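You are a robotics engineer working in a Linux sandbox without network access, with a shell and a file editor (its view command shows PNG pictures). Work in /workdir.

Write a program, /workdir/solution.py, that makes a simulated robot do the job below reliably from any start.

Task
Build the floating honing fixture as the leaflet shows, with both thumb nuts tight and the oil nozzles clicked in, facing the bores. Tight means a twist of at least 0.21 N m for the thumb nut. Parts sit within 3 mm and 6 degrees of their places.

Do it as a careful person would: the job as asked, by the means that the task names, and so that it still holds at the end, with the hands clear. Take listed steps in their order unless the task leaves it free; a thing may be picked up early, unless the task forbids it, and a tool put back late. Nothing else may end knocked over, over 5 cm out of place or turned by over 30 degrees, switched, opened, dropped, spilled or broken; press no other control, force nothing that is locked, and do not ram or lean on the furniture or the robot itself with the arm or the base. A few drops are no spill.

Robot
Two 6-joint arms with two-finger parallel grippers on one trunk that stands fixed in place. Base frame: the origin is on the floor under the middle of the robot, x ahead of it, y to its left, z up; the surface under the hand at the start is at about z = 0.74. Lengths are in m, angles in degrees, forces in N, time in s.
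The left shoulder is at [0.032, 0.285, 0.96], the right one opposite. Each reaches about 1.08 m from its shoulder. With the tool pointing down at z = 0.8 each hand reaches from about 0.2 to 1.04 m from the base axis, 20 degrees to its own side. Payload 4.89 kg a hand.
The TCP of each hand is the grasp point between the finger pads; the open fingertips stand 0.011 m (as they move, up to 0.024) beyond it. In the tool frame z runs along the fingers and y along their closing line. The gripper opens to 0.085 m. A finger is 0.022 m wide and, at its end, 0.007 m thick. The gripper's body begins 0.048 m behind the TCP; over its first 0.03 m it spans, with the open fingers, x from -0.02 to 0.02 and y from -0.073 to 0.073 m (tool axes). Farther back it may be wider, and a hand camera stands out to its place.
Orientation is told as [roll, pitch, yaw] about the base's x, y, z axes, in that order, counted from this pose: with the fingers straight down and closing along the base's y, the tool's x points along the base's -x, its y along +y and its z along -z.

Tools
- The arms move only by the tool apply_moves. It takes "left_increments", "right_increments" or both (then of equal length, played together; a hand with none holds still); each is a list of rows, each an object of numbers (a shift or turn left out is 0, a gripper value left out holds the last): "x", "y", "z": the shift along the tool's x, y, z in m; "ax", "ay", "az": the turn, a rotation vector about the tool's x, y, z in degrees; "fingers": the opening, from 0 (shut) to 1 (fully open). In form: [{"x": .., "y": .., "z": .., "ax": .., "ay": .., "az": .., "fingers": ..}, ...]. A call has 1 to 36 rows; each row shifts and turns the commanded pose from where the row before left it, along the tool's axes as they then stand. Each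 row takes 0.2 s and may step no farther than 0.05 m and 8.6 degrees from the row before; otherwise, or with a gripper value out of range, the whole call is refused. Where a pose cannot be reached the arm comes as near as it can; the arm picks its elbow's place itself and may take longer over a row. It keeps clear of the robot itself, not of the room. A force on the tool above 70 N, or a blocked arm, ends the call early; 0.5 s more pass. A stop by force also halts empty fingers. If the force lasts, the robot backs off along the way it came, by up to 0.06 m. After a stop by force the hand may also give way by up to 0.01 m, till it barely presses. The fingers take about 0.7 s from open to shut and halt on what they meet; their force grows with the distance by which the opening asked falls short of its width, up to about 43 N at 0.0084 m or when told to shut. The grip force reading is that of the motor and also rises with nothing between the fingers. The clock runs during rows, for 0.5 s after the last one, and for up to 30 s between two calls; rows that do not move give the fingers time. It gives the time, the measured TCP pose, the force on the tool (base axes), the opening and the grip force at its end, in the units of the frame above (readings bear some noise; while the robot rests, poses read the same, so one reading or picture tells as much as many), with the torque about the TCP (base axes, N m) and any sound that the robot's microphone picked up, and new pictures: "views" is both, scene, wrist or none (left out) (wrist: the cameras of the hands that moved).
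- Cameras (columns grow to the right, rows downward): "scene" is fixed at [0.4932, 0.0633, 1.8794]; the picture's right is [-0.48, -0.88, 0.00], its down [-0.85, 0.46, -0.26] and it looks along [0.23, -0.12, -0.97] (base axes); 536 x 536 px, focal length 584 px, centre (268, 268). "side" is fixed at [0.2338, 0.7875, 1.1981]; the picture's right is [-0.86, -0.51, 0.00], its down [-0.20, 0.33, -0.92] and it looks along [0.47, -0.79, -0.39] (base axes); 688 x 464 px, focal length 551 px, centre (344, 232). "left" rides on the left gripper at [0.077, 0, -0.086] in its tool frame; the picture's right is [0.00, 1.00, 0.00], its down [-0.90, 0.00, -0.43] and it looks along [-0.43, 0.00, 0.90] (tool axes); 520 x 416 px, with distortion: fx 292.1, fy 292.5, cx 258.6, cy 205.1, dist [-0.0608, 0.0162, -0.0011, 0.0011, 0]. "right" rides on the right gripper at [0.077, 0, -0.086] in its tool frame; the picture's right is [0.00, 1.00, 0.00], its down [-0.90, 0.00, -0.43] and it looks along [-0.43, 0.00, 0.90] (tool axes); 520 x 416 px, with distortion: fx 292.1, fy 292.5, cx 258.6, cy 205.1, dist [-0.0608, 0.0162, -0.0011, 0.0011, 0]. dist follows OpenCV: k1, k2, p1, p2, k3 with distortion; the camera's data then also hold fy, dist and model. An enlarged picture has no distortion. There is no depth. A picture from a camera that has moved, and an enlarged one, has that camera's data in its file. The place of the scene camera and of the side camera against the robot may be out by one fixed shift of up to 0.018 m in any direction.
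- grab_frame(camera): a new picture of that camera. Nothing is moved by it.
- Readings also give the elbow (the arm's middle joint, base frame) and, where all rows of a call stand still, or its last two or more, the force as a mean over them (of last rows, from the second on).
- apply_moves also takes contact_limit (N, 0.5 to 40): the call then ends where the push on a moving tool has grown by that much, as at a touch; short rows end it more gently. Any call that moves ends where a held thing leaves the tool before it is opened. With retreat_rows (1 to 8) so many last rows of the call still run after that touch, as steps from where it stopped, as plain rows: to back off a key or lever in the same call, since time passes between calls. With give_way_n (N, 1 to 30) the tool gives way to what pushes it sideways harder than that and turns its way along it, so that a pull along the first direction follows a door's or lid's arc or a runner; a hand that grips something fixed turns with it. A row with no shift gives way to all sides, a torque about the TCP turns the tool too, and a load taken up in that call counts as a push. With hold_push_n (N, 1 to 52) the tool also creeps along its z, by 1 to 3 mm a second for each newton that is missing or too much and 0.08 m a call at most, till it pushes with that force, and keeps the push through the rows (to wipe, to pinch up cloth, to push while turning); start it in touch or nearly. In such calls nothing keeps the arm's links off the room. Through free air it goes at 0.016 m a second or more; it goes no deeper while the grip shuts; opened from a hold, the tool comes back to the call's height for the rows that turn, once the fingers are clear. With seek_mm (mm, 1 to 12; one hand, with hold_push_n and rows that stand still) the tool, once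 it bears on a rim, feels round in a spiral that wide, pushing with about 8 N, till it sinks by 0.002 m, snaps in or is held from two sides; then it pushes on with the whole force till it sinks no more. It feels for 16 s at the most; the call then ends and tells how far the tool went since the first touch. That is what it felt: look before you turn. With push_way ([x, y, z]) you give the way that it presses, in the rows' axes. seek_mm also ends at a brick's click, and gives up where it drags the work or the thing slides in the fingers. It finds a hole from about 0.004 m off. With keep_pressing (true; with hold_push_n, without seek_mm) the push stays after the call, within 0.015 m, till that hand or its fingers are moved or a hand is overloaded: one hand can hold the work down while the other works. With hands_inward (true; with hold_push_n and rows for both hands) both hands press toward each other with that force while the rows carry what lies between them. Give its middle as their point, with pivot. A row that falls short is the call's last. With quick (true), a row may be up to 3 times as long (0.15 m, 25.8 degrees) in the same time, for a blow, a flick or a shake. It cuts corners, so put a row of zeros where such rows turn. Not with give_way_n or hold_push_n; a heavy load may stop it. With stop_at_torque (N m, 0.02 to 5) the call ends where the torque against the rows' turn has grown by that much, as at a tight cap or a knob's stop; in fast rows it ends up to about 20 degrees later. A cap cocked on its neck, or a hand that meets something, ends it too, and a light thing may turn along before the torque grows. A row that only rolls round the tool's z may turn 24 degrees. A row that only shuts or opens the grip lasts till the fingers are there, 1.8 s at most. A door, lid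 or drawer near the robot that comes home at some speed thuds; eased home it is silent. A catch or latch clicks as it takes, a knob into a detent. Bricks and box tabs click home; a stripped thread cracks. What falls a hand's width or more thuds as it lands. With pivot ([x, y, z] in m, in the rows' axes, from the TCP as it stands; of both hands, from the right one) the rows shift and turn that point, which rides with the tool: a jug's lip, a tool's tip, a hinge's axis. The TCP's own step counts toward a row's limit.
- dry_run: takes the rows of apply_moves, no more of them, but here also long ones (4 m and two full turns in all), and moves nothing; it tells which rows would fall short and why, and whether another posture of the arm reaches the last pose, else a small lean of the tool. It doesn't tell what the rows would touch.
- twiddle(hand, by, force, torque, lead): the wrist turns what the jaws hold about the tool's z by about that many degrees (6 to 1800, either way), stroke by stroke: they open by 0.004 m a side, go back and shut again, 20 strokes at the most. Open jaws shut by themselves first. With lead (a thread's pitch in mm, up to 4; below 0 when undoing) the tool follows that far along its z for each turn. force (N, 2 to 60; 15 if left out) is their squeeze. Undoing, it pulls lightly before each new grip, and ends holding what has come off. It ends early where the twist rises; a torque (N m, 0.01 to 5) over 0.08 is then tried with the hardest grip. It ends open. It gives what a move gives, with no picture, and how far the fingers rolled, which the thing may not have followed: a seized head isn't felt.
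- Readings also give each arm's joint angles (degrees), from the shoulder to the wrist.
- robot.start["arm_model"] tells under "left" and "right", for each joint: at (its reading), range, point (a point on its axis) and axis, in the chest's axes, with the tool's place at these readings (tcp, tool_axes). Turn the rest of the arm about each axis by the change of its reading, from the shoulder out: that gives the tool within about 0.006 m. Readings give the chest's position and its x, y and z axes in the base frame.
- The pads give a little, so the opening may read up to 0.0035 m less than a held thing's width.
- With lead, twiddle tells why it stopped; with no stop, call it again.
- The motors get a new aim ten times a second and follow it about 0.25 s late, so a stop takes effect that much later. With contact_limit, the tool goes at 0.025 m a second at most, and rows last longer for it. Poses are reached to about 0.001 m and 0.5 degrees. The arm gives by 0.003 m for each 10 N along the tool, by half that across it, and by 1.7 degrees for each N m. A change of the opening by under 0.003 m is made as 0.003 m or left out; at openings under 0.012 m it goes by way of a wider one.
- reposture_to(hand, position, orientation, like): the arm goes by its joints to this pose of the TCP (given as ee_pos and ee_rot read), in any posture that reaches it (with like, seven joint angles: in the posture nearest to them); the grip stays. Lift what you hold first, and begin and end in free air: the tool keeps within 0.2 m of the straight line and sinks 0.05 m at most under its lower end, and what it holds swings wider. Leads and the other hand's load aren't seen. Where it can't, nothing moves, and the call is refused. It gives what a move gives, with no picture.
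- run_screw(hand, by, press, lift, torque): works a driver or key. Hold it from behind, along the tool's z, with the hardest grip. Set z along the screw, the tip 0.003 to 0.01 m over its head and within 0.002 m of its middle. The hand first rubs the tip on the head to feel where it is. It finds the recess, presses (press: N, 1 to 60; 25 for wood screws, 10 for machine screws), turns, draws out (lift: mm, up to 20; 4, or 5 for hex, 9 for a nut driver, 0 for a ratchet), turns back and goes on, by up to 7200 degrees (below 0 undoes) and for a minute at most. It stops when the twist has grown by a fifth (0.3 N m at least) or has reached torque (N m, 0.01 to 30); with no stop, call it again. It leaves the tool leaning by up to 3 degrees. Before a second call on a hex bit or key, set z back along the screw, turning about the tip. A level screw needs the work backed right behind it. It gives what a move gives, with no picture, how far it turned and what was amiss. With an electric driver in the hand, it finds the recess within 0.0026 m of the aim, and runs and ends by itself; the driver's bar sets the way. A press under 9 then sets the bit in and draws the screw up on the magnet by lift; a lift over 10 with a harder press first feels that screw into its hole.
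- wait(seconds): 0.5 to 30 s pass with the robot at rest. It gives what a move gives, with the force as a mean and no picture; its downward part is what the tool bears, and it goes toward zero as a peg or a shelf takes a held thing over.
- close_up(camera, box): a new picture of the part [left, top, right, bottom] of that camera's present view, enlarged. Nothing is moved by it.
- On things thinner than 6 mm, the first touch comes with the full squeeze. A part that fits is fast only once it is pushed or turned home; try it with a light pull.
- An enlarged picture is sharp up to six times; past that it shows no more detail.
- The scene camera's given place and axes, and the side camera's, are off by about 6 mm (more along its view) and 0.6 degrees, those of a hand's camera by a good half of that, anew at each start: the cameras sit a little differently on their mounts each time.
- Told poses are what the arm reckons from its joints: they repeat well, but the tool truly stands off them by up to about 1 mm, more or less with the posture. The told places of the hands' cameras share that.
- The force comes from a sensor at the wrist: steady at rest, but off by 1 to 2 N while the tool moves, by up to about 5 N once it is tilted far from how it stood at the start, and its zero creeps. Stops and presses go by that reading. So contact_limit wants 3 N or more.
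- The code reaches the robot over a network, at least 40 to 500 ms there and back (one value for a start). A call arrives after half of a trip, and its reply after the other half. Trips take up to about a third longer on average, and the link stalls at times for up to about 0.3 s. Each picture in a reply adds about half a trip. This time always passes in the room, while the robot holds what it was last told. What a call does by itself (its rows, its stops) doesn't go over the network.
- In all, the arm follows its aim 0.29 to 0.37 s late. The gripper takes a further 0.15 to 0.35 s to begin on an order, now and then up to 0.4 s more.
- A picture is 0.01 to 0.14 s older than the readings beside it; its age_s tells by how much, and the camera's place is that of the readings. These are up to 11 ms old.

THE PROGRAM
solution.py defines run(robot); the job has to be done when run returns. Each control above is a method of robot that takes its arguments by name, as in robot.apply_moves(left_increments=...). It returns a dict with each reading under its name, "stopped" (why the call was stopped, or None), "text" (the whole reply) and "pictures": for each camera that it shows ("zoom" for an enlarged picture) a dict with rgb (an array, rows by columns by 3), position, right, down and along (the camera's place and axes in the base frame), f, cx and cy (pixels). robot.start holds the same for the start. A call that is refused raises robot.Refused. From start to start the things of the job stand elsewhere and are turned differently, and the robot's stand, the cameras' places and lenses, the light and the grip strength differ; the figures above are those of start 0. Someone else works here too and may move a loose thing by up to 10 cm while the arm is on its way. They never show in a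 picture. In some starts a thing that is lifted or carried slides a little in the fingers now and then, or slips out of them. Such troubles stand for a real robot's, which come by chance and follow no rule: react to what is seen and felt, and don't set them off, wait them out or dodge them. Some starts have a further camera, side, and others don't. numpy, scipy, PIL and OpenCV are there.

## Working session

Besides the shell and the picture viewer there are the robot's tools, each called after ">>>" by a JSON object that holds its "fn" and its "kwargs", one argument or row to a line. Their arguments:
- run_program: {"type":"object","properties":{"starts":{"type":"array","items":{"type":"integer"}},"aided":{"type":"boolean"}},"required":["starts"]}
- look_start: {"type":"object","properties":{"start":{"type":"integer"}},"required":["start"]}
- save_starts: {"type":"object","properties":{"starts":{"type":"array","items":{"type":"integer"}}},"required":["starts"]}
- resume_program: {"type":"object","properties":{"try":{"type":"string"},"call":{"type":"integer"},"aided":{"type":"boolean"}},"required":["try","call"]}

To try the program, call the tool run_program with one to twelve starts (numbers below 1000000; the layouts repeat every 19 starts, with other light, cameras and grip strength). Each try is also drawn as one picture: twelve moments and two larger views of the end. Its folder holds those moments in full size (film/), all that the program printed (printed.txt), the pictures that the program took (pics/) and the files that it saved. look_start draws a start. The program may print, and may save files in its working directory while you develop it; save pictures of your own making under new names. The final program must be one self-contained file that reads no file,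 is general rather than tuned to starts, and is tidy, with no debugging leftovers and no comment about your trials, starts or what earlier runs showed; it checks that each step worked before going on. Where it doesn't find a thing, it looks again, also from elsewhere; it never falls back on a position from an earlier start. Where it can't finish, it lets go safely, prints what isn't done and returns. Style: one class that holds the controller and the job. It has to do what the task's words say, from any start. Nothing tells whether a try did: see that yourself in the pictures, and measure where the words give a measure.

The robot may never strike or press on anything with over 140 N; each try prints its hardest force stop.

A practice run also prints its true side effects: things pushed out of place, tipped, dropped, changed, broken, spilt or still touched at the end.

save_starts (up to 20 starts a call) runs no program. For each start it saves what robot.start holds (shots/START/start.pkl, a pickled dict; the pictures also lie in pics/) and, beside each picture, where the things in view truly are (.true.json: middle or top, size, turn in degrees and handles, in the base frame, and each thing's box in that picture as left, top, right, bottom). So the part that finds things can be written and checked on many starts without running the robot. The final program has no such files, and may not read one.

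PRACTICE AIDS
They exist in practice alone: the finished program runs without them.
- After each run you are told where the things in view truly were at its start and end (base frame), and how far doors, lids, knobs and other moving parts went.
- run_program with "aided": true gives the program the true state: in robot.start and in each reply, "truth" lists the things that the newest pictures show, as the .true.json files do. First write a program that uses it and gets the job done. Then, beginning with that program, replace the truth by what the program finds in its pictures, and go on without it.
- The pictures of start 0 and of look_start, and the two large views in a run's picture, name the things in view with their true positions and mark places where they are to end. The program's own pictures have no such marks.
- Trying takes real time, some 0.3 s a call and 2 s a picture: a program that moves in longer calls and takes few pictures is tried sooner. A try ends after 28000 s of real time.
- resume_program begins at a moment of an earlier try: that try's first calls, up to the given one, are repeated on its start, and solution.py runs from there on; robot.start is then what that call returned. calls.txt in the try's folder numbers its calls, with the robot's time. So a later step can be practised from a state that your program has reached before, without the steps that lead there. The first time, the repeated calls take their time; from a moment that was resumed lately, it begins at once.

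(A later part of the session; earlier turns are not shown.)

```bash
cd /workdir && cat src/4_planning.py
```

```text
# ---------------------------------------------------------------------------------------------
# What the arms and hands can do
# ---------------------------------------------------------------------------------------------

HANDS = ("left", "right")
FULL_OPENING = 85.3
DOWN = spin(Y, 180)
UPPER_ARM, FOREARM, WRIST_OFFSET, WRIST_LINK, HAND_LENGTH = 425.0, 392.0, 134.0, 100.0, 242.0
LONGEST_STRETCH, WIDEST_ROLL = 812.0, 169.0
BELLY = np.vstack([-46 * Z, 24 * spokes(6) - 40 * Z, 42 * spokes(10) - 22 * Z])
MAP_CORNER, MAP_SIZE = np.array([200, -900]), (1800, 1200)


def tip_reach(width):
    """How far the fingertips stand beyond the TCP; they swing on links."""
    return np.sqrt(57.5 ** 2 - (width / 2 - 5.7) ** 2) - 33


def hand_solids(width, opening):
    """The fingers, as they sweep from an opening to a width, and the rest of the hand."""
    tip, inner, outer = tip_reach(width), width / 2, opening / 2
    sides = [np.eye(4), spin(Z, 180)]
    fingers = [box((-11, inner, tip - 8), (11, outer + 7.5, tip), side) for side in sides]
    fingers += [box((-11, inner, tip - 46), (11, outer + 14.5, tip_reach(opening) - 7), side) for side in sides]
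    body = [box((-20, inner, -60), (20, outer + 35, tip - 42), side) for side in sides]
    body += [box((-20, -75, -105), (20, 75, -48)), tube(0, 42, -HAND_LENGTH - 50, -100),
             box((-52, -20, -124), (-28, 20, -85)), box((30, -22, -125), (106, 22, -86))]
    return fingers, body


@lru_cache(maxsize=None)
def hand_clouds(width, opening):
    fingers, body = hand_solids(width, opening)
    return shell(fingers, 4.0), shell(body, 14.0)


def posture(shoulder, tool):
    """How the arm stands for a tool pose: its swivel, its stretch, the last joint's roll, its joints."""
    wrist = tool[:3, 3] - HAND_LENGTH * tool[:3, 2]
    offset = np.sign(shoulder[1]) * WRIST_OFFSET
    radius = max(norm((wrist - shoulder)[:2]), WRIST_OFFSET)
    swivel = heading(wrist - shoulder) + np.degrees(np.arcsin(offset / radius))
    normal = spin(Z, swivel)[:3, 1]
    link = unit(np.cross(tool[:3, 2], normal))
    knuckle = wrist - WRIST_LINK * link
    reach = knuckle + offset * normal - shoulder
    stretch = norm(reach)
    ahead = (UPPER_ARM ** 2 - FOREARM ** 2 + stretch ** 2) / (2 * stretch)
    aloft = np.sqrt(max(UPPER_ARM ** 2 - ahead ** 2, 0))
    elbow = shoulder + (ahead * reach + aloft * np.cross(reach, normal)) / stretch
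    roll = np.degrees(np.arctan2(link @ tool[:3, 1], -link @ tool[:3, 0]))
    return Record(swivel=swivel, stretch=stretch, roll=roll, joints=np.array([elbow, shoulder + reach, knuckle, wrist]))


def arm_cloud(arm):
    """The undersides of the forearm and the wrist."""
    elbow, cuff, knuckle, wrist = arm.joints
    spans = [(elbow, cuff, 16), (cuff, knuckle, 6), (knuckle + 0.5 * (knuckle - wrist), wrist, 7)]
    return (np.vstack([np.linspace(*span) for span in spans])[:, None] + BELLY).reshape(-1, 3)


def strain(shoulder, tool):
    """A cost for the posture of the arm; infinite where the arm cannot or should not stand so."""
    arm = posture(shoulder, tool)
    if not 300 < arm.stretch < LONGEST_STRETCH or abs(arm.roll) > WIDEST_ROLL or arm.joints[1:, 0].min() < 270:
        return np.inf
    return (max(arm.stretch - 720, 0) / 60) ** 2 + (max(arm.stretch - 798, 0) / 5) ** 2 + (arm.roll / 125) ** 6


def within_reach(shoulder, tool):
    """The tool pose, drawn in toward the shoulder as far as the arm needs."""
    for _ in range(30):
        arm = posture(shoulder, tool)
        excess = arm.stretch - LONGEST_STRETCH - 1
        if excess < 0:
            break
        tool = shifted(tool, -(excess + 0.5) * spin(Z, arm.swivel)[:3, 0])
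    return tool


def arc(shoulder, start, goal):
    """Poses from start to goal that turn the way which keeps the last joint within its range."""
    leans = [swing(-Z, pose[:3, 2]) for pose in (start, goal)]
    yaws = [heading((frame(turn=-lean) @ pose)[:3, 1]) - 90 for lean, pose in zip(leans, (start, goal))]
    first, last = posture(shoulder, start), posture(shoulder, goal)
    turn = last.swivel - first.swivel - last.roll + first.roll
    turn += wrapped(yaws[1] - yaws[0] - turn)
    count = 2 + int(max(norm(goal[:3, 3] - start[:3, 3]) / 30, (abs(turn) + norm(leans[1] - leans[0])) / 7.5))
    return [frame(at, lean) @ spin(Z, yaw) @ DOWN for at, lean, yaw in zip(
        np.linspace(start[:3, 3], goal[:3, 3], count), np.linspace(*leans, count),
        np.linspace(yaws[0], yaws[0] + turn, count))]


def map_cells(points):
    return points[..., :2] - MAP_CORNER


def relief(things, table):
    """Height maps, a millimetre a cell, of the things on the table, widened by three margins."""
    heights = np.full(MAP_SIZE, table, np.float32)
    for thing in things:
        cloud = cloud_of(thing)
        column, row = np.clip(np.rint(map_cells(cloud)).astype(int), 0, np.subtract(MAP_SIZE[::-1], 1)).T
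        np.maximum.at(heights, (row, column), cloud[:, 2].astype(np.float32))
    tight = cv2.dilate(heights, np.ones((3, 3)))
    easy = cv2.dilate(tight, cv2.getStructuringElement(cv2.MORPH_ELLIPSE, (5, 5)))
    return Record(tight=tight, easy=easy, wide=cv2.dilate(easy, cv2.getStructuringElement(cv2.MORPH_ELLIPSE, (13, 13))))


def heights_over(heights, points):
    return points[:, 2] - pixel_values(heights, map_cells(points), 0)


def clear_way(shoulder, way, load, heights):
    """The way, raised in gentle slopes where the load (a cloud in the tool frame) or the arm needs it."""
    for _ in range(2):
        way = [within_reach(shoulder, pose) for pose in way]
        clouds = [np.vstack([carry(pose, load), arm_cloud(posture(shoulder, pose))]) for pose in way]
        needs = [pose[2, 3] + 22 - heights_over(heights, cloud).min() for pose, cloud in zip(way, clouds)]
        apart = abs(np.arange(len(way)) - np.arange(len(way))[:, None])
        levels = np.max(needs - 16 * np.maximum(apart - 2, 0), axis=1)
        way = [shifted(pose, max(0, level - pose[2, 3]) * Z) for pose, level in zip(way, levels)]
    return [within_reach(shoulder, pose) for pose in way]


def hands_clear(between, width, other_width):
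    """Whether a second hand, at a pose in the first one's frame, can come and go along its axis."""
    solids = sum(hand_solids(width, width + 20), [])
    cloud = np.vstack(hand_clouds(other_width, other_width + 20))
    return all(distance(solids, carry(between, cloud - back * Z)).min() > 5 for back in (0, 40))


def access(shoulder, tool, width, ground, lift=40):
    """The cost of bringing the fingers down by lift to a tool pose, round a width, and their opening."""
    cost = max(strain(shoulder, tool), strain(shoulder, shifted(tool, lift * Z)))
    if cost < np.inf:
        for gap, heights, penalty in ((7, ground.easy, 0), (4.5, ground.easy, 0.7), (2.5, ground.tight, 4)):
            fingers, body = (carry(tool, cloud) for cloud in hand_clouds(width, width + 2 * gap))
            if heights_over(heights, fingers).min() > 0.3 and heights_over(ground.wide, body).min() > 4:
                room = heights_over(ground.wide, arm_cloud(posture(shoulder, tool))).min()
                return (cost + penalty + (room < 25) if room > 8 else np.inf), width + 2 * gap
    return np.inf, FULL_OPENING


# ---------------------------------------------------------------------------------------------
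# Grips: tool poses in a part's frame. Grips with the same key differ only by the part's symmetry.
# ---------------------------------------------------------------------------------------------

TILTS = (0, 10, 20, 30, 40, 50, -10, -20)
SYMMETRY = {"float ring": 180, "nest": 180, "bridge": 180, "nozzle": 360}
GRIP_HEIGHTS = {"guide sleeve": (3, 13.3), "float ring": (2,), "nest": (3,), "bushing": (3, 9.8),
                "spacer": (22, 30), "thumb nut": (7,)}


def grip_at(key, seat, azimuth, tilt, low, width, cost=0.0, slant=0, up=None):
    """The hand leans by tilt about its closing line, and by slant across it. The tips' lowest corner
    is at height low on the seat's z axis, or as far beside it as centres the pads. up is the way of
    the part that is to point upward when it is set down, if that is not as it lay."""
    tool, side = spin(Y, 180 + tilt), 1 if tilt >= 0 else -1
    corner = carry(tool, (-11 * side, 0, tip_reach(width))) - side * 11 * max(0, 1 - abs(tilt) / 45) * X
    low += (width / 2 + 10) * np.sin(np.radians(abs(slant)))
    pose = seat @ spin(Z, azimuth) @ turned_about(shifted(tool, low * Z - corner), slant * X, 7 * Z)
    cost += abs(tilt) / 15 + (tilt / 30) ** 2 + (tilt < 0) + (slant / 2.5) ** 2
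    return Record(key=(*key, slant), pose=pose, width=width, up=up, cost=cost)


@lru_cache(maxsize=None)
def dragging_grips():
    """Grips anywhere along the bridge; they need not bear its weight."""
    return [grip_at((tilt, y, end), spin(Z, end) @ frame(y * Y), 90, tilt, 1.3, 48, slant=slant)
            for end, y, tilt, slant in product((0, 180), spread(96, 16), TILTS, (0, 5, -5))]


@lru_cache(maxsize=None)
def standing_grips(kind):
    """Grips from above on a part that is the right way up."""
    if kind == "bridge":
        return [grip_at((tilt, y), spin(Z, end) @ frame(y * Y), 90, tilt, 2, 48, abs(y) / 12)
                for end, y, tilt in product((0, 180), (0, 12, -12, 24, -24, 36, -36), TILTS)]
    if kind == "nozzle":
        return [grip_at((tilt, azimuth), np.eye(4), azimuth, tilt, 69, 16)
                for azimuth, tilt in product((0, 180), (0, 10, 20, -10, -20))]
    shape = SHAPES[kind]
    return [grip_at((tilt, low, azimuth % SYMMETRY.get(kind, 15)), np.eye(4), azimuth, tilt, low, 2 * shape.radius,
                    max(0, 12 - shape.height + low) / 6)
            for azimuth, tilt, low in product(range(0, 360, 15), TILTS, GRIP_HEIGHTS[kind])]


def upright(pose):
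    return pose[2, 2] > 0.7


def lying_frame(pose, at, way):
    """The frame at a point of a part with x along a way of the part, y level and z upward."""
    seat, side = frame(at), unit(np.cross(pose[2, :3], way))
    seat[:3, :3] = np.column_stack([way, side, np.cross(way, side)])
    return seat


def lying_nozzle_grips(pose):
    """Grips on the stem; where there is no room for them, one on the spout."""
    grips = []
    for end, tilt in product((0, 180), TILTS):
        for at, slant in product((22, 30, 38, 46, 54, 62), (0, 6, -6, 10, -10)):
            stem = lying_frame(pose, at * Z, Z) @ frame(-7 * Z)
            grips.append(grip_at(("stem", tilt, at, end), stem, end, tilt, 1.3, 14, abs(at - 38) / 15, slant))
        if tilt <= 30 and abs(pose[2, 0]) < 0.4:
            spout = lying_frame(pose, (20, 0, 81), unit(X - pose[2, 0] * pose[2, :3])) @ frame(-4 * Z)
            if np.dot((spout @ spin(Z, end))[:3, 0], X) * tilt >= 0 or tilt == 10:
                grips.append(grip_at(("spout", tilt, end), spout, end, tilt, 1.3, 8, 25))
    return grips


def tumbled_grips(kind, pose):
    """Grips on a round part that has fallen over. The steep ones bring it a quarter turn nearer to
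    upright; the others, which cost more, only shift it."""
    shape, width = SHAPES[kind], 2 * SHAPES[kind].radius
    if pose[2, 2] < -0.7:
        seat, azimuths = overturned(kind, np.eye(4)), range(0, 360, 15)
        grips = [grip_at((tilt, azimuth), seat, azimuth, tilt, 2, width, 20) for azimuth, tilt in product(azimuths, TILTS)]
        return grips + [grip_at(("turn", tilt, azimuth), seat, azimuth, tilt, 2, width,
                                up=np.sign(tilt) * (seat @ spin(Z, azimuth))[:3, 0])
                        for azimuth, tilt in product(azimuths, (50, -40))]
    seat = lying_frame(pose, shape.middle, Z)
    grips = [grip_at((tilt, end), seat, end, tilt, -min(8, shape.radius - 2), width, 20)
             for end, tilt in product((0, 180), TILTS)]
    seats = [spin(Z, heading(pose[2, :3]))]
    if kind not in ONE_WAY_UP:
        seats.append(overturned(kind, seats[0]))
    for seat, (end, tilt) in product(seats, ((0, 50), (180, -40))):
        raised = frame(max(0, 22 * np.cos(np.radians(tilt)) + 1.5 - shape.radius) * X)
        grips.append(grip_at(("turn", tilt), seat @ raised, end, tilt, max(2, shape.height / 2 - 9), width, up=seat[:3, 2]))
    return grips


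def shoving_poses(shoulder, part, way):
    """Tool poses from which the shut fingertips can push a part that way."""
    cloud, centre = cloud_of(part), centre_of(part)
    ahead = cloud[abs((cloud - centre) @ np.cross(Z, way)) < 14]
    lean = np.cross(unit((centre - shoulder) * (1, 1, 0)), Z)
    for tilt, yaw in product((0, 15, 30, 45), range(0, 360, 90)):
        tool = frame(centre, tilt * lean) @ spin(Z, heading(way) + yaw) @ DOWN
        tips = carry(tool, hand_clouds(0, 0)[0])
        for lift in (1.5, (cloud[:, 2].max() - cloud[:, 2].min()) * 0.7):
            low = tips + (cloud[:, 2].min() + lift - tips[:, 2].min()) * Z
            front = low[low[:, 2] < cloud[:, 2].max() + 3] @ way
            yield shifted(tool, low[0] - tips[0] + ((ahead @ way).min() - 7 - front.max()) * way), tilt / 15 + lift / 4


def grips_of(kind, pose):
    if upright(pose) or kind == "bridge":
        return standing_grips(kind)
    return lying_nozzle_grips(pose) if kind == "nozzle" else tumbled_grips(kind, pose)


def grip_options(shoulder, grips, pose, ground, lift=40, turn_cost=lambda tool: 0.0):
    """For each key of the grips, the cheapest one that the arm can make on a part at this pose."""
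    options = {}
    for grip in grips:
        tool = pose @ grip.pose
        cost = grip.cost + turn_cost(tool)
        if tool[2, 2] < -0.55 and (grip.key not in options or cost < options[grip.key].cost):
            effort, opening = access(shoulder, tool, grip.width, ground, lift)
            if cost + effort < (options[grip.key].cost if grip.key in options else np.inf):
                options[grip.key] = Record(cost=cost + effort, tool=tool, opening=opening, grip=grip)
    return options


# ---------------------------------------------------------------------------------------------
# What is on the table. A thing is a Record of kind, pose and whether it is loose.
# ---------------------------------------------------------------------------------------------

PART_COUNTS = {"bridge": 1, "nozzle": 2, "float ring": 2, "guide sleeve": 2, "nest": 2, "bushing": 2,
               "thumb nut": 2, "spacer": 2}


def solids_of(things):
    return [solid for thing in things for solid in placed(SHAPES[thing.kind].solids, thing.pose)]


def cloud_of(thing):
    return carry(thing.pose, SHAPES[thing.kind].cloud)


def centre_of(thing):
    return carry(thing.pose, SHAPES[thing.kind].middle)


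def near(things, point, reach):
    return [thing for thing in things if norm(centre_of(thing) - point) < reach + SHAPES[thing.kind].extent]


def without(things, *dropped):
    return [thing for thing in things if not any(thing is other for other in dropped)]


def lies_on(upper, lower):
    """Whether the lower thing could not be lifted without the upper one."""
    solids, cloud = solids_of([lower]), cloud_of(upper)[::3]
    cloud = cloud[distance(solids, cloud) > 1.5]
    return sum((distance(solids, cloud - drop * Z) < -0.5).sum() for drop in (6, 12, 24, 48, 64, 80)) > 12


def floor_at(plate, point):
    """The height of the flat top under a point: the plate's or the table's."""
    x, y, _ = carry(inverse(plate.pose), point)
    return plate.pose[2, 3] - (0 if -45 < x < 70 and abs(y) < 125 else PLATE_HEIGHT)


def lies_flat(kind, pose, height):
    cloud = SHAPES[kind].cloud
    return abs(carry(pose, cloud) - carry(levelled(kind, pose, height), cloud)).max() < 3.5


def coincide(part, other):
    """Whether two finds are the same, whatever their heights."""
    cloud = cloud_of(other)[::5] + (centre_of(part) - centre_of(other))[2] * Z
    return part.kind == other.kind and distance(solids_of([part]), cloud).max() < 7


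def lacking(things, kind):
    return PART_COUNTS[kind] - sum(thing.kind == kind for thing in things)


def work_area(table, step):
    return grid(range(420, 1200, step), range(-700, 701, step), (table,))


def find_surroundings(view, plate):
    """The bridge's rest, the nozzles' holder and the leaflet, as far as the view shows them."""
    table, yaw = plate.pose[2, 3] - PLATE_HEIGHT, heading(plate.pose[:3, 0])
    area = work_area(table, 6)
    boards = search(SHAPES["leaflet"], [spin(Z, yaw + turn) for turn in spread(15, 3)], area[area[:, 0] > 850],
                    view, 7.0, [10, 10, 1, 0.5, 3, 4])
    things = [Record(kind="leaflet", pose=board.pose @ frame(-4 * X), loose=False)
              for board in boards[:1] if board.merit > 0.4]
    for kind, radius in (("rest", 20), ("holder", 12)):
        area = work_area(table, 4)
        area = area[heights_over(relief([plate] + things, table).wide, area) > -1]
        fits = search(SHAPES[kind], [spin(Z, yaw)], spots_of(view, GREY, area, 0, radius, 0.6), view, 5.0,
                      [8, 8, 1, 0.3, 0.3, 4], 3)
        things += [Record(kind=kind, pose=found.pose, loose=False) for found in fits[:1] if found.merit > 0.35]
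    return things


def bench_area(view, table):
    """Points, 2 mm apart, on as much of the bench top as the view shows."""
    area = work_area(table, 2)
    wood = has_colour(view, area, WOOD).reshape(len(np.unique(area[:, 0])), -1).astype(np.uint8)
    wood = cv2.morphologyEx(wood, cv2.MORPH_OPEN, np.ones((5, 5)))
    inside = np.zeros_like(wood)
    for outline in sorted(cv2.findContours(wood, cv2.RETR_EXTERNAL, cv2.CHAIN_APPROX_SIMPLE)[0], key=cv2.contourArea)[-1:]:
        cv2.fillConvexPoly(inside, cv2.convexHull(outline), 1)
    return area[cv2.erode(inside, np.ones((13, 13))).ravel() > 0]


def find_loose_parts(view, known, table, doubts=()):
    """The parts in a view that the known things do not account for, the plainest first. doubts are
    earlier finds that a closer look did not bear out."""
    things, hand = list(known), view.blockers
    fixed = [thing for thing in known if not thing.loose]
    area, heights = bench_area(view, table), relief(fixed, table).tight
    area[:, 2] -= heights_over(cv2.morphologyEx(heights, cv2.MORPH_OPEN, np.ones((17, 17))), area)
    for board in (thing for thing in known if thing.kind == "leaflet"):
        behind, beside = carry(inverse(board.pose), area)[:, :2].T
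        area = area[(behind < -10) | (abs(beside) > 220)]
    view.blockers = hand + solids_of(fixed)
    claim(view, [(SHAPES[thing.kind], thing.pose) for thing in fixed], 1.5)
    for (manner, least), kind in product((("standing", 0.62), ("lying", 0.52), ("leaning", 0.47)), PART_COUNTS):
        if not lacking(things, kind) or not len(area):
            continue
        shape, finds = unmarked(SHAPES[kind]), []
        view.blockers = hand + solids_of(thing for thing in things if thing.kind in ("bridge", "leaflet"))
        for found in find_parts(kind, view, area, manner):
            cloud, centre = carry(found.pose, shape.cloud), carry(found.pose, shape.middle)
            lying = not upright(found.pose)
            ray, floor = centre - view.pose[:3, 3], floor_at(known[0], centre) if kind == "nozzle" and lying else table
            pose = shifted(found.pose, ray * max(0, floor - cloud[:, 2].min()) / ray[2])
            aloft = np.mean(pixel_values(heights, map_cells(cloud), 0) > table + 1) > 0.25
            doubted = sum(old.kind == kind and norm(centre_of(old) - centre) < 15 for old in doubts)
            doubt = 0.12 * (doubted + (aloft and shape.colour == GREY)) + 0.06 * (lying and kind != "nozzle") + (found.sight < 0.3)
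            finds.append((doubt, found, Record(kind=kind, pose=pose, loose=True, measured=False, moves=0)))
        for doubt, found, part in sorted(finds, key=lambda each: each[0] - each[1].merit):
            shared = np.mean(distance(solids_of(near(things, centre_of(part), 120)), cloud_of(part)) < 1)
            part.merit = judge(shape, found.pose, [view])["merit"] - doubt
            if lacking(things, kind) and shared < 0.3 and part.merit > least:
                things.append(part)
                blank(view, cloud_of(part), shape)
    return things[len(known):]


# ---------------------------------------------------------------------------------------------
# The leaflet's steps. depth: how far a part goes in after it meets the work. rest: how far above
# its seat it may come to rest when it has gone in. play: how far off its top may then seem to be.
# ---------------------------------------------------------------------------------------------


def step_of(x, y, z, depth, rest=3.0, play=2.8, yaw=0, gap=16):
    places = [frame((x, side, z), yaw * Z) for side in sorted({y, -y})]
    return Record(places=places, depth=depth, rest=rest, play=play, hover=depth + gap)


STEPS = {
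    "guide sleeve": step_of(0, BORE_Y, -12, depth=12),
    "float ring": step_of(0, BORE_Y, 0, depth=7),
    "nest": step_of(0, BORE_Y, 12, depth=4),
    "bushing": step_of(0, BORE_Y, 22, depth=8),
    "spacer": step_of(0, STUD_Y, 0, depth=STUD_HEIGHT, rest=5.0),
    "bridge": step_of(0, 0, 43, depth=STUD_HEIGHT - 43),
    "thumb nut": step_of(0, STUD_Y, 55, depth=STUD_HEIGHT - 55, rest=9.3),
    "nozzle": step_of(NOZZLE_X, BORE_Y, -10, depth=10, rest=7.7, play=5.0, yaw=180, gap=40),
}


def twins(kind, pose):
    """The poses in which a part looks as it does in this one."""
    return [pose @ spin(Z, turn) for turn in range(0, 360, SYMMETRY.get(kind, 15))]


def overturned(kind, pose):
    return pose @ frame(SHAPES[kind].height * Z, 180 * X)


def levelled(kind, pose, height, up=None):
    """The part as it would lie on a flat top at that height: with the least turn, or that way up."""
    shape, now = SHAPES[kind], pose[2, :3]
    if up is None:
        ups = [side[2, :3] for side in NOZZLE_SIDES] if kind == "nozzle" else [Z, -Z, unit(now * (1, 1, 0))]
        up = max(ups, key=now.dot)
    pose = turned_about(pose, swing(pose[:3, :3] @ up, Z), carry(pose, shape.middle))
    return shifted(pose, (height - carry(pose, shape.cloud)[:, 2].min()) * Z)


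def turned_to_match(kind, pose, view):
    """The pose, turned about the part's axis as its tabs, marks or spout show."""
    shape = SHAPES[kind]
    if kind == "nozzle":
        return turn_to_spout(pose, view)
    if kind in ("float ring", "nest") and abs(pose[2, 2]) > 0.7:
        return fit(shape, turn_to_marks(shape, pose, view), [view], [1, 1, 0.5, 1, 1, 3], 0.6).pose
    return frame(pose[:3, 3], swing(Z, pose[:3, 2])) if upright(pose) and kind not in SYMMETRY else pose


def likeliest(shape, fits, fixed, table):
    """The best of the fits that are not sunk into the fixed things or the table."""
    sound = [Record(merit=0.0)]
    for found in fits:
        cloud = carry(found.pose, shape.cloud)
        if np.mean(distance(solids_of(fixed), cloud) < 1) < 0.7 and cloud[:, 2].min() > table - 12 and found.sight > 0.2:
            sound.append(found)
    return max(sound, key=lambda each: each.merit)


def side_up(kind, found, view, floor):
    """The fit of a part whose two faces differ, overturned if the view bears that out better."""
    shape, fits = SHAPES[kind], []
    for pose in (found.pose, overturned(kind, found.pose)):
        pose = turned_to_match(kind, fit(shape, pose, [view], [2, 2, 3, 3, 3, 1], 2.0).pose, view)
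        fits.append(fit(shape, pose, [view], [1] * 6, 0.8))
        gap = abs(carry(fits[-1].pose, shape.cloud)[:, 2].min() - floor)
        fits[-1].odds = fits[-1].merit + 0.05 * upright(pose) - 0.015 * min(gap, 4)
    return max(fits, key=lambda each: each.odds)


def settled(kind, found, view, floor, props):
    """A part's pose from its fit in a close view: flat on the floor, unless the view speaks against
    that. props are the solids that it may lean on."""
    shape = unmarked(SHAPES[kind])
    if kind in ONE_WAY_UP:
        found = side_up(kind, found, view, floor)
    flat = fit(shape, levelled(kind, found.pose, floor), [view], [3, 3, 0.05, 0.05, 0.05, 2], 2.5, np.eye(4))
    cloud = carry(found.pose, shape.cloud)
    margin = 0.03 if distance(props, cloud[cloud[:, 2] > floor + 5]).min(initial=9) < 4 else 0.12
    if lies_flat(kind, found.pose, floor) or flat.merit > judge(shape, found.pose, [view])["merit"] - margin:
        return levelled(kind, turned_to_match(kind, flat.pose, view), floor)
    return turned_to_match(kind, found.pose, view)
```

```bash
cd /workdir && cat src/2_shapes.py src/1_geometry.py; cat devwrap.py tail_inj.py tail_dev.py
```

```text
# ---------------------------------------------------------------------------------------------
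# What the things look like
#
# edges: rows of (point, tangent, normal of one face, normal of the other face)
# rods: (start, end, radius at start, radius at end), seen by their two outlines
# skin: rows of (point, normal, colour)
# ---------------------------------------------------------------------------------------------

OTHER, WOOD, GREY, BLUE, ORANGE, BRASS = 0, 1, 2, 4, 8, 16


def rows_of(*columns):
    return np.hstack(np.broadcast_arrays(*[np.atleast_2d(column) for column in columns])).astype(float)


def tinted(points, normals, colour):
    return np.column_stack([rows_of(points, normals), np.full(len(points), colour)])


def circles(profile, centre=(0, 0, 0), gap=3.0):
    """Edges at the inner corners of a (radius, height) profile that runs up the outside first."""
    faces = unit(np.diff(profile, axis=0))
    edges = []
    for (radius, height), before, after in zip(profile[1:-1], faces, faces[1:]):
        out = spokes(max(20, int(6.3 * radius / gap)))
        edges.append(rows_of(radius * out + height * Z + centre, np.cross(Z, out),
                             before[1] * out - before[0] * Z, after[1] * out - after[0] * Z))
    return np.vstack(edges)


def line(start, end, normal, other_normal, gap=3.0):
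    way = np.subtract(end, start)
    count = max(3, int(norm(way) / gap))
    return rows_of(start + (np.arange(count)[:, None] + 0.5) / count * way, unit(way), normal, other_normal)


def rectangle(x0, x1, y0, y1, height, gap=3.0):
    corners = np.array([(x0, y0, height), (x1, y0, height), (x1, y1, height), (x0, y1, height)], float)
    return np.vstack([line(a, b, Z, unit(np.cross(b - a, Z)), gap)
                      for a, b in zip(corners, np.roll(corners, -1, 0))])


def countersink(x, y, height, radius, chamfer):
    profile = [(radius + 5, height), (radius + chamfer, height), (radius, height - chamfer), (radius, height - 5)]
    return circles(profile, (x, y, 0), 2.0)


def surround(edges, gap):
    """Skin that asks for bare table just outside a rectangle."""
    return tinted((edges[:, :3] + gap * edges[:, 9:])[::3], Z, WOOD)


def shape_of(edges, skin, solids, rods=(), **more):
    cloud = shell(solids, 2.0)
    middle = (cloud.min(0) + cloud.max(0)) / 2
    return Record(edges=np.vstack(edges), skin=np.vstack(skin), solids=solids, rods=rods, cloud=cloud,
                  middle=middle, extent=norm(cloud - middle).max(), **more)


def lathe_skin(profile, colour):
    skin = []
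    for a, b in zip(np.array(profile, float), np.array(profile[1:], float)):
        length, face, out = norm(b - a), unit(b - a), spokes(24)
        if length >= 2:
            for share in (np.arange(np.ceil(length / 6)) + 0.5) / np.ceil(length / 6):
                radius, height = a + share * (b - a)
                skin.append(tinted(radius * out + height * Z, face[1] * out - face[0] * Z, colour))
    return np.vstack(skin)


def lathe_part(profile, colour, solids, marks=()):
    closed = profile + profile[:2]
    walls = [((0, 0, a[1]), (0, 0, b[1]), a[0], b[0]) for a, b in zip(profile, profile[1:])
             if a[0] == b[0] and b[1] > a[1]]
    radius, height = np.max(profile, axis=0)
    return shape_of([circles(closed), *marks], [lathe_skin(closed[:-1], colour)], solids, walls,
                    colour=colour, radius=radius, height=height, marks=marks)


def unmarked(shape):
    """A round part without the edges that depend on how it is turned."""
    marks = sum(map(len, getattr(shape, "marks", ())))
    return Record(**{**vars(shape), "edges": shape.edges[:len(shape.edges) - marks]})


def washer(inner, outer, height, inner_chamfer, outer_chamfer):
    i, o = inner_chamfer, outer_chamfer
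    return [(outer - o, 0), (outer, o), (outer, height - o), (outer - o, height),
            (inner + i, height), (inner, height - i), (inner, i), (inner + i, 0)]


def plain_part(inner, outer, height, colour):
    return lathe_part(washer(inner, outer, height, 1.1, 0.8), colour, [tube(inner, outer, 0, height)])


def slots(way, inner, outer):
    """The rims of the two slots across the underside of a ring."""
    side = np.cross(Z, way) * 4.3
    return [line(s * (inner + 1) * way + t * side, s * (outer - 1.3) * way + t * side, -Z, -Z, 0.5)
            for s, t in product((-1, 1), repeat=2)]


def ring_shape():
    """The tabs lie along x, the slots under the ring along y."""
    tabs = [rectangle(a, b, -3, 3, 16, 1.0) for a, b in ((19.7, 26.4), (-26.4, -19.7))]
    flanks = [line((s * 20.3, t * 4, height), (s * 26, t * 4, height), t * Y, normal, 1.0)
              for s in (-1, 1) for t in (-1, 1) for height, normal in ((15, unit(t * Y + Z)), (12, t * Y))]
    solids = [tube(19.1, 27, 0, 12), box((19.5, -4, 12), (26.5, 4, 16)), box((-26.5, -4, 12), (-19.5, 4, 16))]
    return lathe_part(washer(19.1, 27, 12, 1.0, 0.9), BRASS, solids, tabs + flanks + slots(Y, 19.1, 27))


def nest_shape():
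    """The white marks, and the slots under them, lie along x."""
    profile = [(26.1, 0), (27, 0.9), (27, 17.1), (26.1, 18), (23.6, 18), (22.3, 16.7), (22.3, 10),
               (16, 10), (15, 9), (15, 0)]
    marks = [rectangle(a, b, -1.6, 1.6, 18, 0.5) for a, b in ((23.6, 25.8), (-25.8, -23.6))]
    solids = [tube(15, 27, 0, 10), tube(22.3, 27, 8, 18)]
    return lathe_part(profile, GREY, solids, marks + slots(X, 15, 27))


def nut_shape():
    profile = [(8.4, 0), (9, 0.6), (9, 6), (15.2, 6), (15.8, 6.7), (15.8, 19.3), (15.2, 20),
               (5.4, 20), (4.2, 18.8), (4.2, 0)]
    return lathe_part(profile, GREY, [tube(4.2, 9, 0, 8), tube(4.2, 16, 6, 20)])


def nozzle_shape():
    """It stands on the tip of its pin, with the spout along x."""
    stem = [(0, 0), (3, 0), (4, 1), (4, 10), (6.4, 10), (7, 10.6), (7, 74)]
    head = [(7, 74), (7.4, 74), (8, 74.6), (8, 91), (7, 92), (0, 92)]
    root, bend, tip = np.array([(8.5, 0, 83), (16, 0, 81.2), (30.5, 0, 77.6)])
    rods = [((0, 0, 1), (0, 0, 10), 4, 4), ((0, 0, 11), (0, 0, 74), 7, 7), ((0, 0, 75), (0, 0, 91), 8, 8),
            (root, bend, 4.4, 4.4), (bend, tip, 4.4, 2.0)]
    axis, length = along(bend, tip)
    spout = carry(axis, np.vstack([(4.6 - 2.4 * share) * spokes(24) + share * length * Z
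                                   for share in np.linspace(0.2, 0.95, 16)]))
    skin = [lathe_skin(stem, BRASS), lathe_skin(head, ORANGE)]
    skin += [tinted(np.linspace(root, tip, 19)[1:-2] + 2 * side, side, ORANGE) for side in (Y, -Y, Z)]
    solids = [tube(0, 4, 0, 12), tube(0, 7, 10, 76), tube(0, 8, 74, 92), rod(root, bend, 4.4), rod(bend, tip, 2.8)]
    return shape_of([circles(stem + head[1:], gap=2.0)], skin, solids, rods, colour=ORANGE, spout=spout)


def bridge_shape():
    """It lies along y, like the base plate."""
    outline = rectangle(-23.6, 23.6, -107.6, 107.6, 12, 2.0)
    holes = [countersink(0, s * y, 12, r, 1.0) for y, r in ((BORE_Y, 15.5), (STUD_Y, 4.5)) for s in (-1, 1)]
    foot = rectangle(-24, 24, -108, 108, 0.4, 4.0)
    foot[:, 6:9] = foot[:, 9:]
    face = np.vstack([grid((-20, 20), spread(104, 8), (12,)), grid(spread(14, 7), (-72, -10, 0, 10, 72), (12,))])
    return shape_of([outline, foot, *holes], [tinted(face, Z, BLUE)], [box((-24, -108, 0), (24, 108, 12))],
                    colour=BLUE, height=12)


def plate_shape():
    """The origin lies on the top face between the bores; x points to the nozzle holes."""
    outline = rectangle(-45, 70, -125, 125, 0)
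    edges, rods, solids = [outline], [], [box((-45, -125, -PLATE_HEIGHT), (70, 125, 0))]
    for s in (-1, 1):
        edges += [countersink(0, s * BORE_Y, 0, 18.7, 1.3), countersink(NOZZLE_X, s * BORE_Y, 0, 4.3, 1.0)]
        rods.append(((0, s * STUD_Y, 3), (0, s * STUD_Y, 50), 4, 4))
        solids.append(tube(0, 4, 0, STUD_HEIGHT, frame((0, s * STUD_Y, 0))))
        solids += [tube(0, 6, 0, 5, frame((x, s * 113, 0))) for x in (-33, 58)]
        solids += [box((-4, -3, 0), (4, 3, 4), frame((0, s * BORE_Y + key, 0))) for key in (-24, 24)]
    skin = [tinted(grid((-36, 30, 62), spread(105, 15)), Z, GREY), surround(outline, 22)]
    return shape_of(edges, skin, solids, rods)


def rest_shape():
    outline = rectangle(-25, 25, -85, 85, 3)
    bars = [(s * 68 - 6, s * 68 + 6) for s in (-1, 1)]
    solids = [box((-25, -85, 0), (25, 85, 3))] + [box((-25, a, 0), (25, b, 16)) for a, b in bars]
    skin = [tinted(grid((-16, 0, 16), spread(72, 12), (3,)), Z, GREY), surround(outline, 14)]
    return shape_of([outline] + [rectangle(-25, 25, a, b, 16) for a, b in bars], skin, solids)


def holder_shape():
    outline = rectangle(-15, 15, -45, 45, 15)
    edges = [outline, rectangle(-12, 12, 45, 67, 3), rectangle(-12, 12, -67, -45, 3)]
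    solids = [box((-15, -45, 0), (15, 45, 15)), box((-12, -67, 0), (12, 67, 3))]
    solids += [tube(0, 5, 0, 7, frame((0, s * 56, 0))) for s in (-1, 1)]
    skin = [tinted(grid((-8, 8), spread(60, 10), (9,)), Z, GREY), surround(rectangle(-15, 15, -67, 67, 3), 14)]
    return shape_of(edges, skin, solids)


def leaflet_shape():
    """The board leans back from its lower edge, which lies along y."""
    lean = frame((0, 0, 12), -58.5 * Y)
    outline = rectangle(0, 297, -210, 210, 0, 8.0)
    edges = np.hstack([carry(lean, outline[:, :3])] + [outline[:, i:i + 3] @ lean[:3, :3].T for i in (3, 6, 9)])
    margin = carry(lean, np.vstack([grid((8,), spread(200, 20)), grid(range(20, 200, 20), (-202, 202))]))
    outside = np.vstack([grid((-14,), spread(200, 20)), grid((0, 15), (-235, 235))])
    skin = [tinted(margin, lean[:3, 2], GREY), tinted(outside, Z, WOOD)]
    solids = [box((-10, -216, -2), (303, 216, 0), lean)]
    return shape_of([edges], skin, solids)


PLATE_HEIGHT, STUD_HEIGHT = 20.0, 66.0
BORE_Y, STUD_Y, NOZZLE_X = 37.0, 92.0, 50.0

SHAPES = {
    "guide sleeve": plain_part(14.35, 18.5, 19, BRASS),
    "float ring": ring_shape(),
    "nest": nest_shape(),
    "bushing": plain_part(14.0, 22, 20, GREY),
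    "spacer": plain_part(4.3, 10, 43, GREY),
    "bridge": bridge_shape(),
    "thumb nut": nut_shape(),
    "nozzle": nozzle_shape(),
    "plate": plate_shape(),
    "rest": rest_shape(),
    "holder": holder_shape(),
    "leaflet": leaflet_shape(),
}

ONE_WAY_UP = ("float ring", "nest", "thumb nut")
NOZZLE_SIDES = [spin(X, side * 89.1) @ spin(Z, -side * 10) for side in (1, -1)]
"""Builds the floating honing fixture that the leaflet shows.

Parts are found by their colours and located by fitting their outlines to camera pictures. Grips
are chosen by a search that knows the reach of the arms and the shape of the hands.
Lengths are in millimetres, angles in degrees; a pose is a 4 x 4 matrix in the base frame.
"""
from functools import lru_cache
from itertools import product
from types import SimpleNamespace as Record

import cv2
import numpy as np
from scipy.spatial.transform import Rotation

# ---------------------------------------------------------------------------------------------
# Poses and solids
# ---------------------------------------------------------------------------------------------

X, Y, Z = np.eye(3)


def frame(at=(0, 0, 0), turn=(0, 0, 0)):
    """The pose at a point, turned by a rotation vector."""
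    pose = np.eye(4)
    pose[:3, :3] = cv2.Rodrigues(np.radians(np.array(turn, float)))[0]
    pose[:3, 3] = at
    return pose


def spin(axis, angle):
    return frame(turn=np.multiply(axis, angle))


def inverse(pose):
    result = np.eye(4)
    result[:3, :3] = pose[:3, :3].T
    result[:3, 3] = -pose[:3, 3] @ pose[:3, :3]
    return result


def carry(pose, points):
    return np.asarray(points, float) @ pose[:3, :3].T + pose[:3, 3]


def shifted(pose, by):
    return frame(by) @ pose


def turned_about(pose, turn, pivot):
    return frame(pivot, turn) @ shifted(pose, -np.asarray(pivot))


def turn_of(pose):
    return Rotation.from_matrix(pose[:3, :3]).as_rotvec(degrees=True)


def norm(vectors):
    return np.linalg.norm(vectors, axis=-1)


def unit(vectors):
    return np.asarray(vectors, float) / np.maximum(norm(vectors), 1e-9)[..., None]


def angle_between(a, b):
    return np.degrees(np.arctan2(norm(np.cross(a, b)), np.dot(a, b)))


def swing(a, b):
    """The shortest turn that takes direction a to direction b."""
    return unit(np.cross(a, b)) * angle_between(a, b)


def wrapped(angle, period=360.0):
    return (angle + period / 2) % period - period / 2


def heading(direction):
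    return np.degrees(np.arctan2(direction[1], direction[0]))


def spread(reach, step):
    """Evenly spaced values from -reach to reach, zero among them."""
    count = int(reach / step)
    return np.arange(-count, count + 1) * float(step)


def grid(xs, ys, zs=(0.0,)):
    return np.stack(np.meshgrid(xs, ys, zs, indexing="ij"), -1).reshape(-1, 3).astype(float)


def box(low, high, pose=np.eye(4)):
    return pose, np.array(low, float), np.array(high, float)


def tube(inner, outer, bottom, top, pose=np.eye(4)):
    """A solid round the z axis of its pose; its bounds are (radius, height)."""
    return pose, np.array([inner or -outer, bottom], float), np.array([outer, top], float)


def along(start, end):
    """The pose at start whose z axis points to end, and the length between them."""
    way = np.subtract(end, start)
    return frame(start, swing(Z, way + 1e-6 * Y)), norm(way)


def rod(start, end, radius):
    pose, length = along(start, end)
    return tube(0, radius, 0, length, pose)


def placed(solids, pose):
    return [(pose @ own, low, high) for own, low, high in solids]


def distance(solids, points):
    """Signed distance of each point from the nearest of the solids."""
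    nearest = np.full(len(points), 1e3)
    for pose, low, high in solids:
        local = (points - pose[:3, 3]) @ pose[:3, :3]
        if len(low) == 2:
            local = np.column_stack([np.hypot(local[:, 0], local[:, 1]), local[:, 2]])
        beyond = np.maximum(low - local, local - high).T
        outside = np.sqrt((np.maximum(beyond, 0) ** 2).sum(0))
        nearest = np.minimum(nearest, outside + np.minimum(np.maximum.reduce(beyond), 0))
    return nearest


def shell(solids, gap):
    """Points on the surfaces of the solids, about gap apart."""
    clouds = []
    for pose, low, high in solids:
        if len(low) == 2:
            low = np.maximum(low, [0, -np.inf])
        ticks = [np.linspace(a, b, int(np.ceil((b - a) / gap)) + 1) for a, b in zip(low, high)]
        nodes = np.stack(np.meshgrid(*ticks), -1).reshape(-1, len(low))
        nodes = nodes[((nodes == low) | (nodes == high)).any(1)]
        if len(low) == 2:
            nodes = np.vstack([r * spokes(1 + int(6.3 * r / gap)) + z * Z for r, z in nodes])
        clouds.append(carry(pose, nodes))
    return np.vstack(clouds)


def spokes(count):
    angles = (np.arange(count) + 0.5) * 2 * np.pi / count
    return np.column_stack([np.cos(angles), np.sin(angles), np.zeros(count)])

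"""Development-only logging wrapper."""
import numpy as np, pickle, time, cv2, traceback
np.set_printoptions(precision=1,suppress=True,linewidth=220)
def wrap(Base,G):
    LOG=open('log.txt','w'); turn_of=G['turn_of']; inverse=G['inverse']; SH=G['SHAPES']
    def ps(p): return f"{p[:3,3]} tilt{G['angle_between'](p[:3,2],[0,0,np.sign(p[2,2]) or 1]):.1f} yaw{G['heading'](p[:3,0]):.1f}"
    def d(a,b): w=inverse(a)@b; return f"{w[:3,3]}{turn_of(w)}"
    class Dev(Base):
        inject=0; n=0; depth=0; calls=0; pics=0
        def log(s,*a): print(f"[{s.calls} {s.readings['t']:.0f}s]"+' '*s.depth,*a,file=LOG,flush=True)
        def call(s,control,**k):
            s.calls+=1
            try: return Base.call(s,control,**k)
            finally:
                r=s.readings; h=k.get('hand') or ('left' if 'left_increments' in k else 'right')
                if r['stopped'] and 'changed by as much' not in r['stopped'] or control!='apply_moves' or 'hold_push_n' in k or 'heard' in r['text']:
                    extra=[l for l in r['text'].split('\n') if not l.startswith(('left_','right_','t:','chest','left joints','right joints'))]
                    s.log('  ~',control,{a:b for a,b in k.items() if 'incr' not in a},r[h+'_ee_pos'],'F',r[h+'_force'],'T',r[h+'_torque'],'op',r[h+'_opening'],' | '.join(extra).replace('the force on the tool changed by as much as was asked; the commanded pose now lies on the row\'s line, as far along as the tool got','touch')[:400])
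        def close_up(s,cam,box):
            s.calls+=1; p=Base.close_up(s,cam,box); s.last=p; return p
        def hand_view(s,hand,points=None):
            v=Base.hand_view(s,hand,points); v.rgb=s.last['rgb']; s.view=v; return v
        def snap(s,tag,items):
            v=s.view; im=v.rgb[:,:,::-1].copy()
            for kind,pose in items:
                P,T=G['visible_edges'](SH[kind],pose,v)
                if len(P):
                    for u in G['project'](v,G['carry'](pose,P)): cv2.circle(im,(int(round(u[0])),int(round(u[1]))),0,(0,255,0),-1)
            cv2.putText(im,f"{s.calls} {tag}",(4,14),0,.5,(0,0,255),1)
            cv2.imwrite(f'd{s.calls:04d}_{tag.replace(" ","_")}.jpg',im)
            pickle.dump(dict(rgb=v.rgb,pose=v.pose,f=v.f,centre=v.centre,blockers=v.blockers,items=items,tag=tag,table=s.table,tools={h:s.tool(h) for h in G['HANDS']},woods=s.woods),open(f'd{s.calls:04d}.pkl','wb'))
            return ' '.join(f"{k[:3]}={x:.2f}" for k,x in G['judge'](SH[items[0][0]],items[0][1],[v]).items())
        def checkpoint(s,**more):
            s.log('CHECKPOINT',s.calls)
            pickle.dump(dict({k:v for k,v in vars(s).items() if k not in('robot','view','last')},**more),open(f'ck{s.calls}.pkl','wb'))
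        @classmethod
        def resumed(C,robot,path):
            s=C.__new__(C); vars(s).update(dict(clicked=False,drops=[],shaken=False)); vars(s).update(pickle.load(open(path,'rb'))); s.robot=robot; s.readings.update(robot.start)
            for t in s.things:
                if hasattr(t,'place'): t.place=[p for p in G['STEPS'][t.kind].places if np.allclose(p,t.place)][0]
            return s
        def finish_log(s):
            s.log('cpu %.0f'%time.process_time())
        def calibrate(s,hand):
            Base.calibrate(s,hand); s.log('calib',hand,d(np.eye(4),s.corrections[hand]),'plate',ps(s.plate_poses[hand]))
        def get_bearings(s):
            if getattr(s,'beared',0): return
            Base.get_bearings(s); s.beared=1; s.log('lack',{k:G['lacking'](s.things,k) for k in G['PART_COUNTS'] if G['lacking'](s.things,k)})
        def survey(s,*a,**k):
            before=s.loose(); Base.survey(s,*a,**k); s.log('survey',[(t.kind,*G['centre_of'](t).round().astype(int).tolist(),round(float(t.pose[2,2]),1),round(float(t.merit),2)) for t in s.things if t.loose and not any(G['coincide'](t,o) for o in before)],'lack',{k:G['lacking'](s.things,k) for k in G['PART_COUNTS'] if G['lacking'](s.things,k)})
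        def inspect(s,hand,part,*a,**k):
            old=part.pose
            try: return Base.inspect(s,hand,part,*a,**k)
            finally: s.log('inspect',hand,part.kind,ps(part.pose),'moved',part.pose[:3,3]-old[:3,3],s.snap('see '+part.kind,[(part.kind,part.pose)]))
        def inspect_seat(s,hand,part,place):
            old=G['turned_to_match']; got=[]
            def spy(*a): got.append(old(*a)); return got[-1]
            G['turned_to_match']=spy
            try: return Base.inspect_seat(s,hand,part,place)
            finally:
                G['turned_to_match']=old
                if got: s.log('SEAT',hand,part.kind,ps(inverse(s.plate_poses[hand]@place)@got[0]),s.snap('seat '+part.kind,[(part.kind,got[0])]))
        def inspect_hold(s,hand,*a):
            h=s.holds[hand]; old=h.grip
            try: return Base.inspect_hold(s,hand,*a)
            finally: s.log('hold',h.part.kind,'shift',h.grip[:3,3]-old[:3,3],turn_of(h.grip@inverse(old)),s.snap('hold '+h.part.kind,[(h.part.kind,s.tool(hand)@h.grip)]))
        def inspect_plate(s,hand):
            p=Base.inspect_plate(s,hand); s.log('plate',d(s.plate_poses[hand],p),s.snap('plate',[('plate',p)])); return p
        def grasp(s,hand,part,pick):
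            s.log('GRASP',hand,part.kind,pick.grip.key,'cost %.1f'%pick.cost,'open',pick.opening); Base.grasp(s,hand,part,pick)
        def close_on(s,hand,part,grip):
            try: return Base.close_on(s,hand,part,grip)
            finally: s.log('closed %.1f of %.1f'%(s.opening(hand),grip.width),'F',s.readings[hand+'_force'],s.readings[hand+'_gripper_force'])
        def drag(s,hand,part,pick,way):
            s.log('DRAG' if pick.opening else 'SHOVE',hand,part.kind,way); Base.drag(s,hand,part,pick,way)
        def centre_nest(s,nest):
            n=s.calls; old=G['search']; got=[]
            def spy(*a): got.extend(old(*a)); s.log('NEST',[(G['carry'](inverse(a[1][0]),f.pose[:3,3]),round(float(f.support),2)) for f in got],got and s.snap('nest',[('nest',got[0].pose)])); return got
            G['search']=spy
            try: Base.centre_nest(s,nest)
            finally: G['search']=old
        def lower_in(s,hand,kind,place):
            if s.inject and s.rng.random()<s.inject*(1 if kind not in s.done else .15):
                s.done.append(kind); r=s.rng; h=s.holds[hand]; put=s.put_option(hand,s.plate.pose@place)
                by=np.array([r.uniform(-90,50),r.uniform(-80,80),0])*(.4 if kind=='bridge' else 1); goal=G['turned_about'](G['shifted'](put.tool,by),r.normal(0,1,3)*(4 if kind=='bridge' else 12),put.tool[:3,3]+by)
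                cloud=np.vstack([G['carry'](goal@h.grip,SH[kind].cloud),G['carry'](goal,np.vstack(G['hand_clouds'](h.width,85.3)))])
                goal=G['shifted'](goal,[0,0,24-G['heights_over'](s.ground().wide,cloud).min()]); s.travel(hand,goal)
                s.holds[hand]=None; s.set_opening(hand,85.3); s.drops.append(s.tool(hand)[:2,3]); s.log('INJECT',kind,G['carry'](inverse(s.plate.pose),s.tool(hand)[:3,3]))
                raise RuntimeError('dropped on purpose: '+kind)
            put=Base.lower_in(s,hand,kind,place); s.log('IN',kind,'off',s.tool(hand)[:3,3]-put.tool[:3,3],'cost %.1f'%put.cost,ps(put.tool),'F',s.readings[hand+'_force']); return put
        def set_aside(s,hand):
            part=s.holds[hand].part; Base.set_aside(s,hand); s.log('ASIDE',part.kind,ps(part.pose))
        def fit_part(s,step):
            s.checkpoint()
            try: return Base.fit_part(s,step)
            except RuntimeError as e: s.log('!!!',e); raise
        def clear_hands(s):
            try: return Base.clear_hands(s)
            except RuntimeError as e: s.log('!!! clear',e); raise
    return Dev

import sys,time,pickle,os,traceback; sys.path.insert(0,'/workdir')
from devwrap import wrap
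def run(robot):
    Dev=wrap(FixtureBuilder,globals())
    job=Dev.resumed(robot,open('/workdir/resume.txt').read().strip()) if robot.start['t']>1 else Dev(robot)
    job.inject=.35; job.done=getattr(job,'done',[]); job.rng=np.random.default_rng(int(robot.start['pictures']['left']['rgb'].sum()))
    try: job.build()
    finally: job.finish_log()

import sys,time,pickle,os,traceback; sys.path.insert(0,'/workdir')
from devwrap import wrap
def run(robot):
    Dev=wrap(FixtureBuilder,globals())
    job=Dev.resumed(robot,open('/workdir/resume.txt').read().strip()) if robot.start['t']>1 else Dev(robot)
    try: job.build()
    finally: job.finish_log()
```

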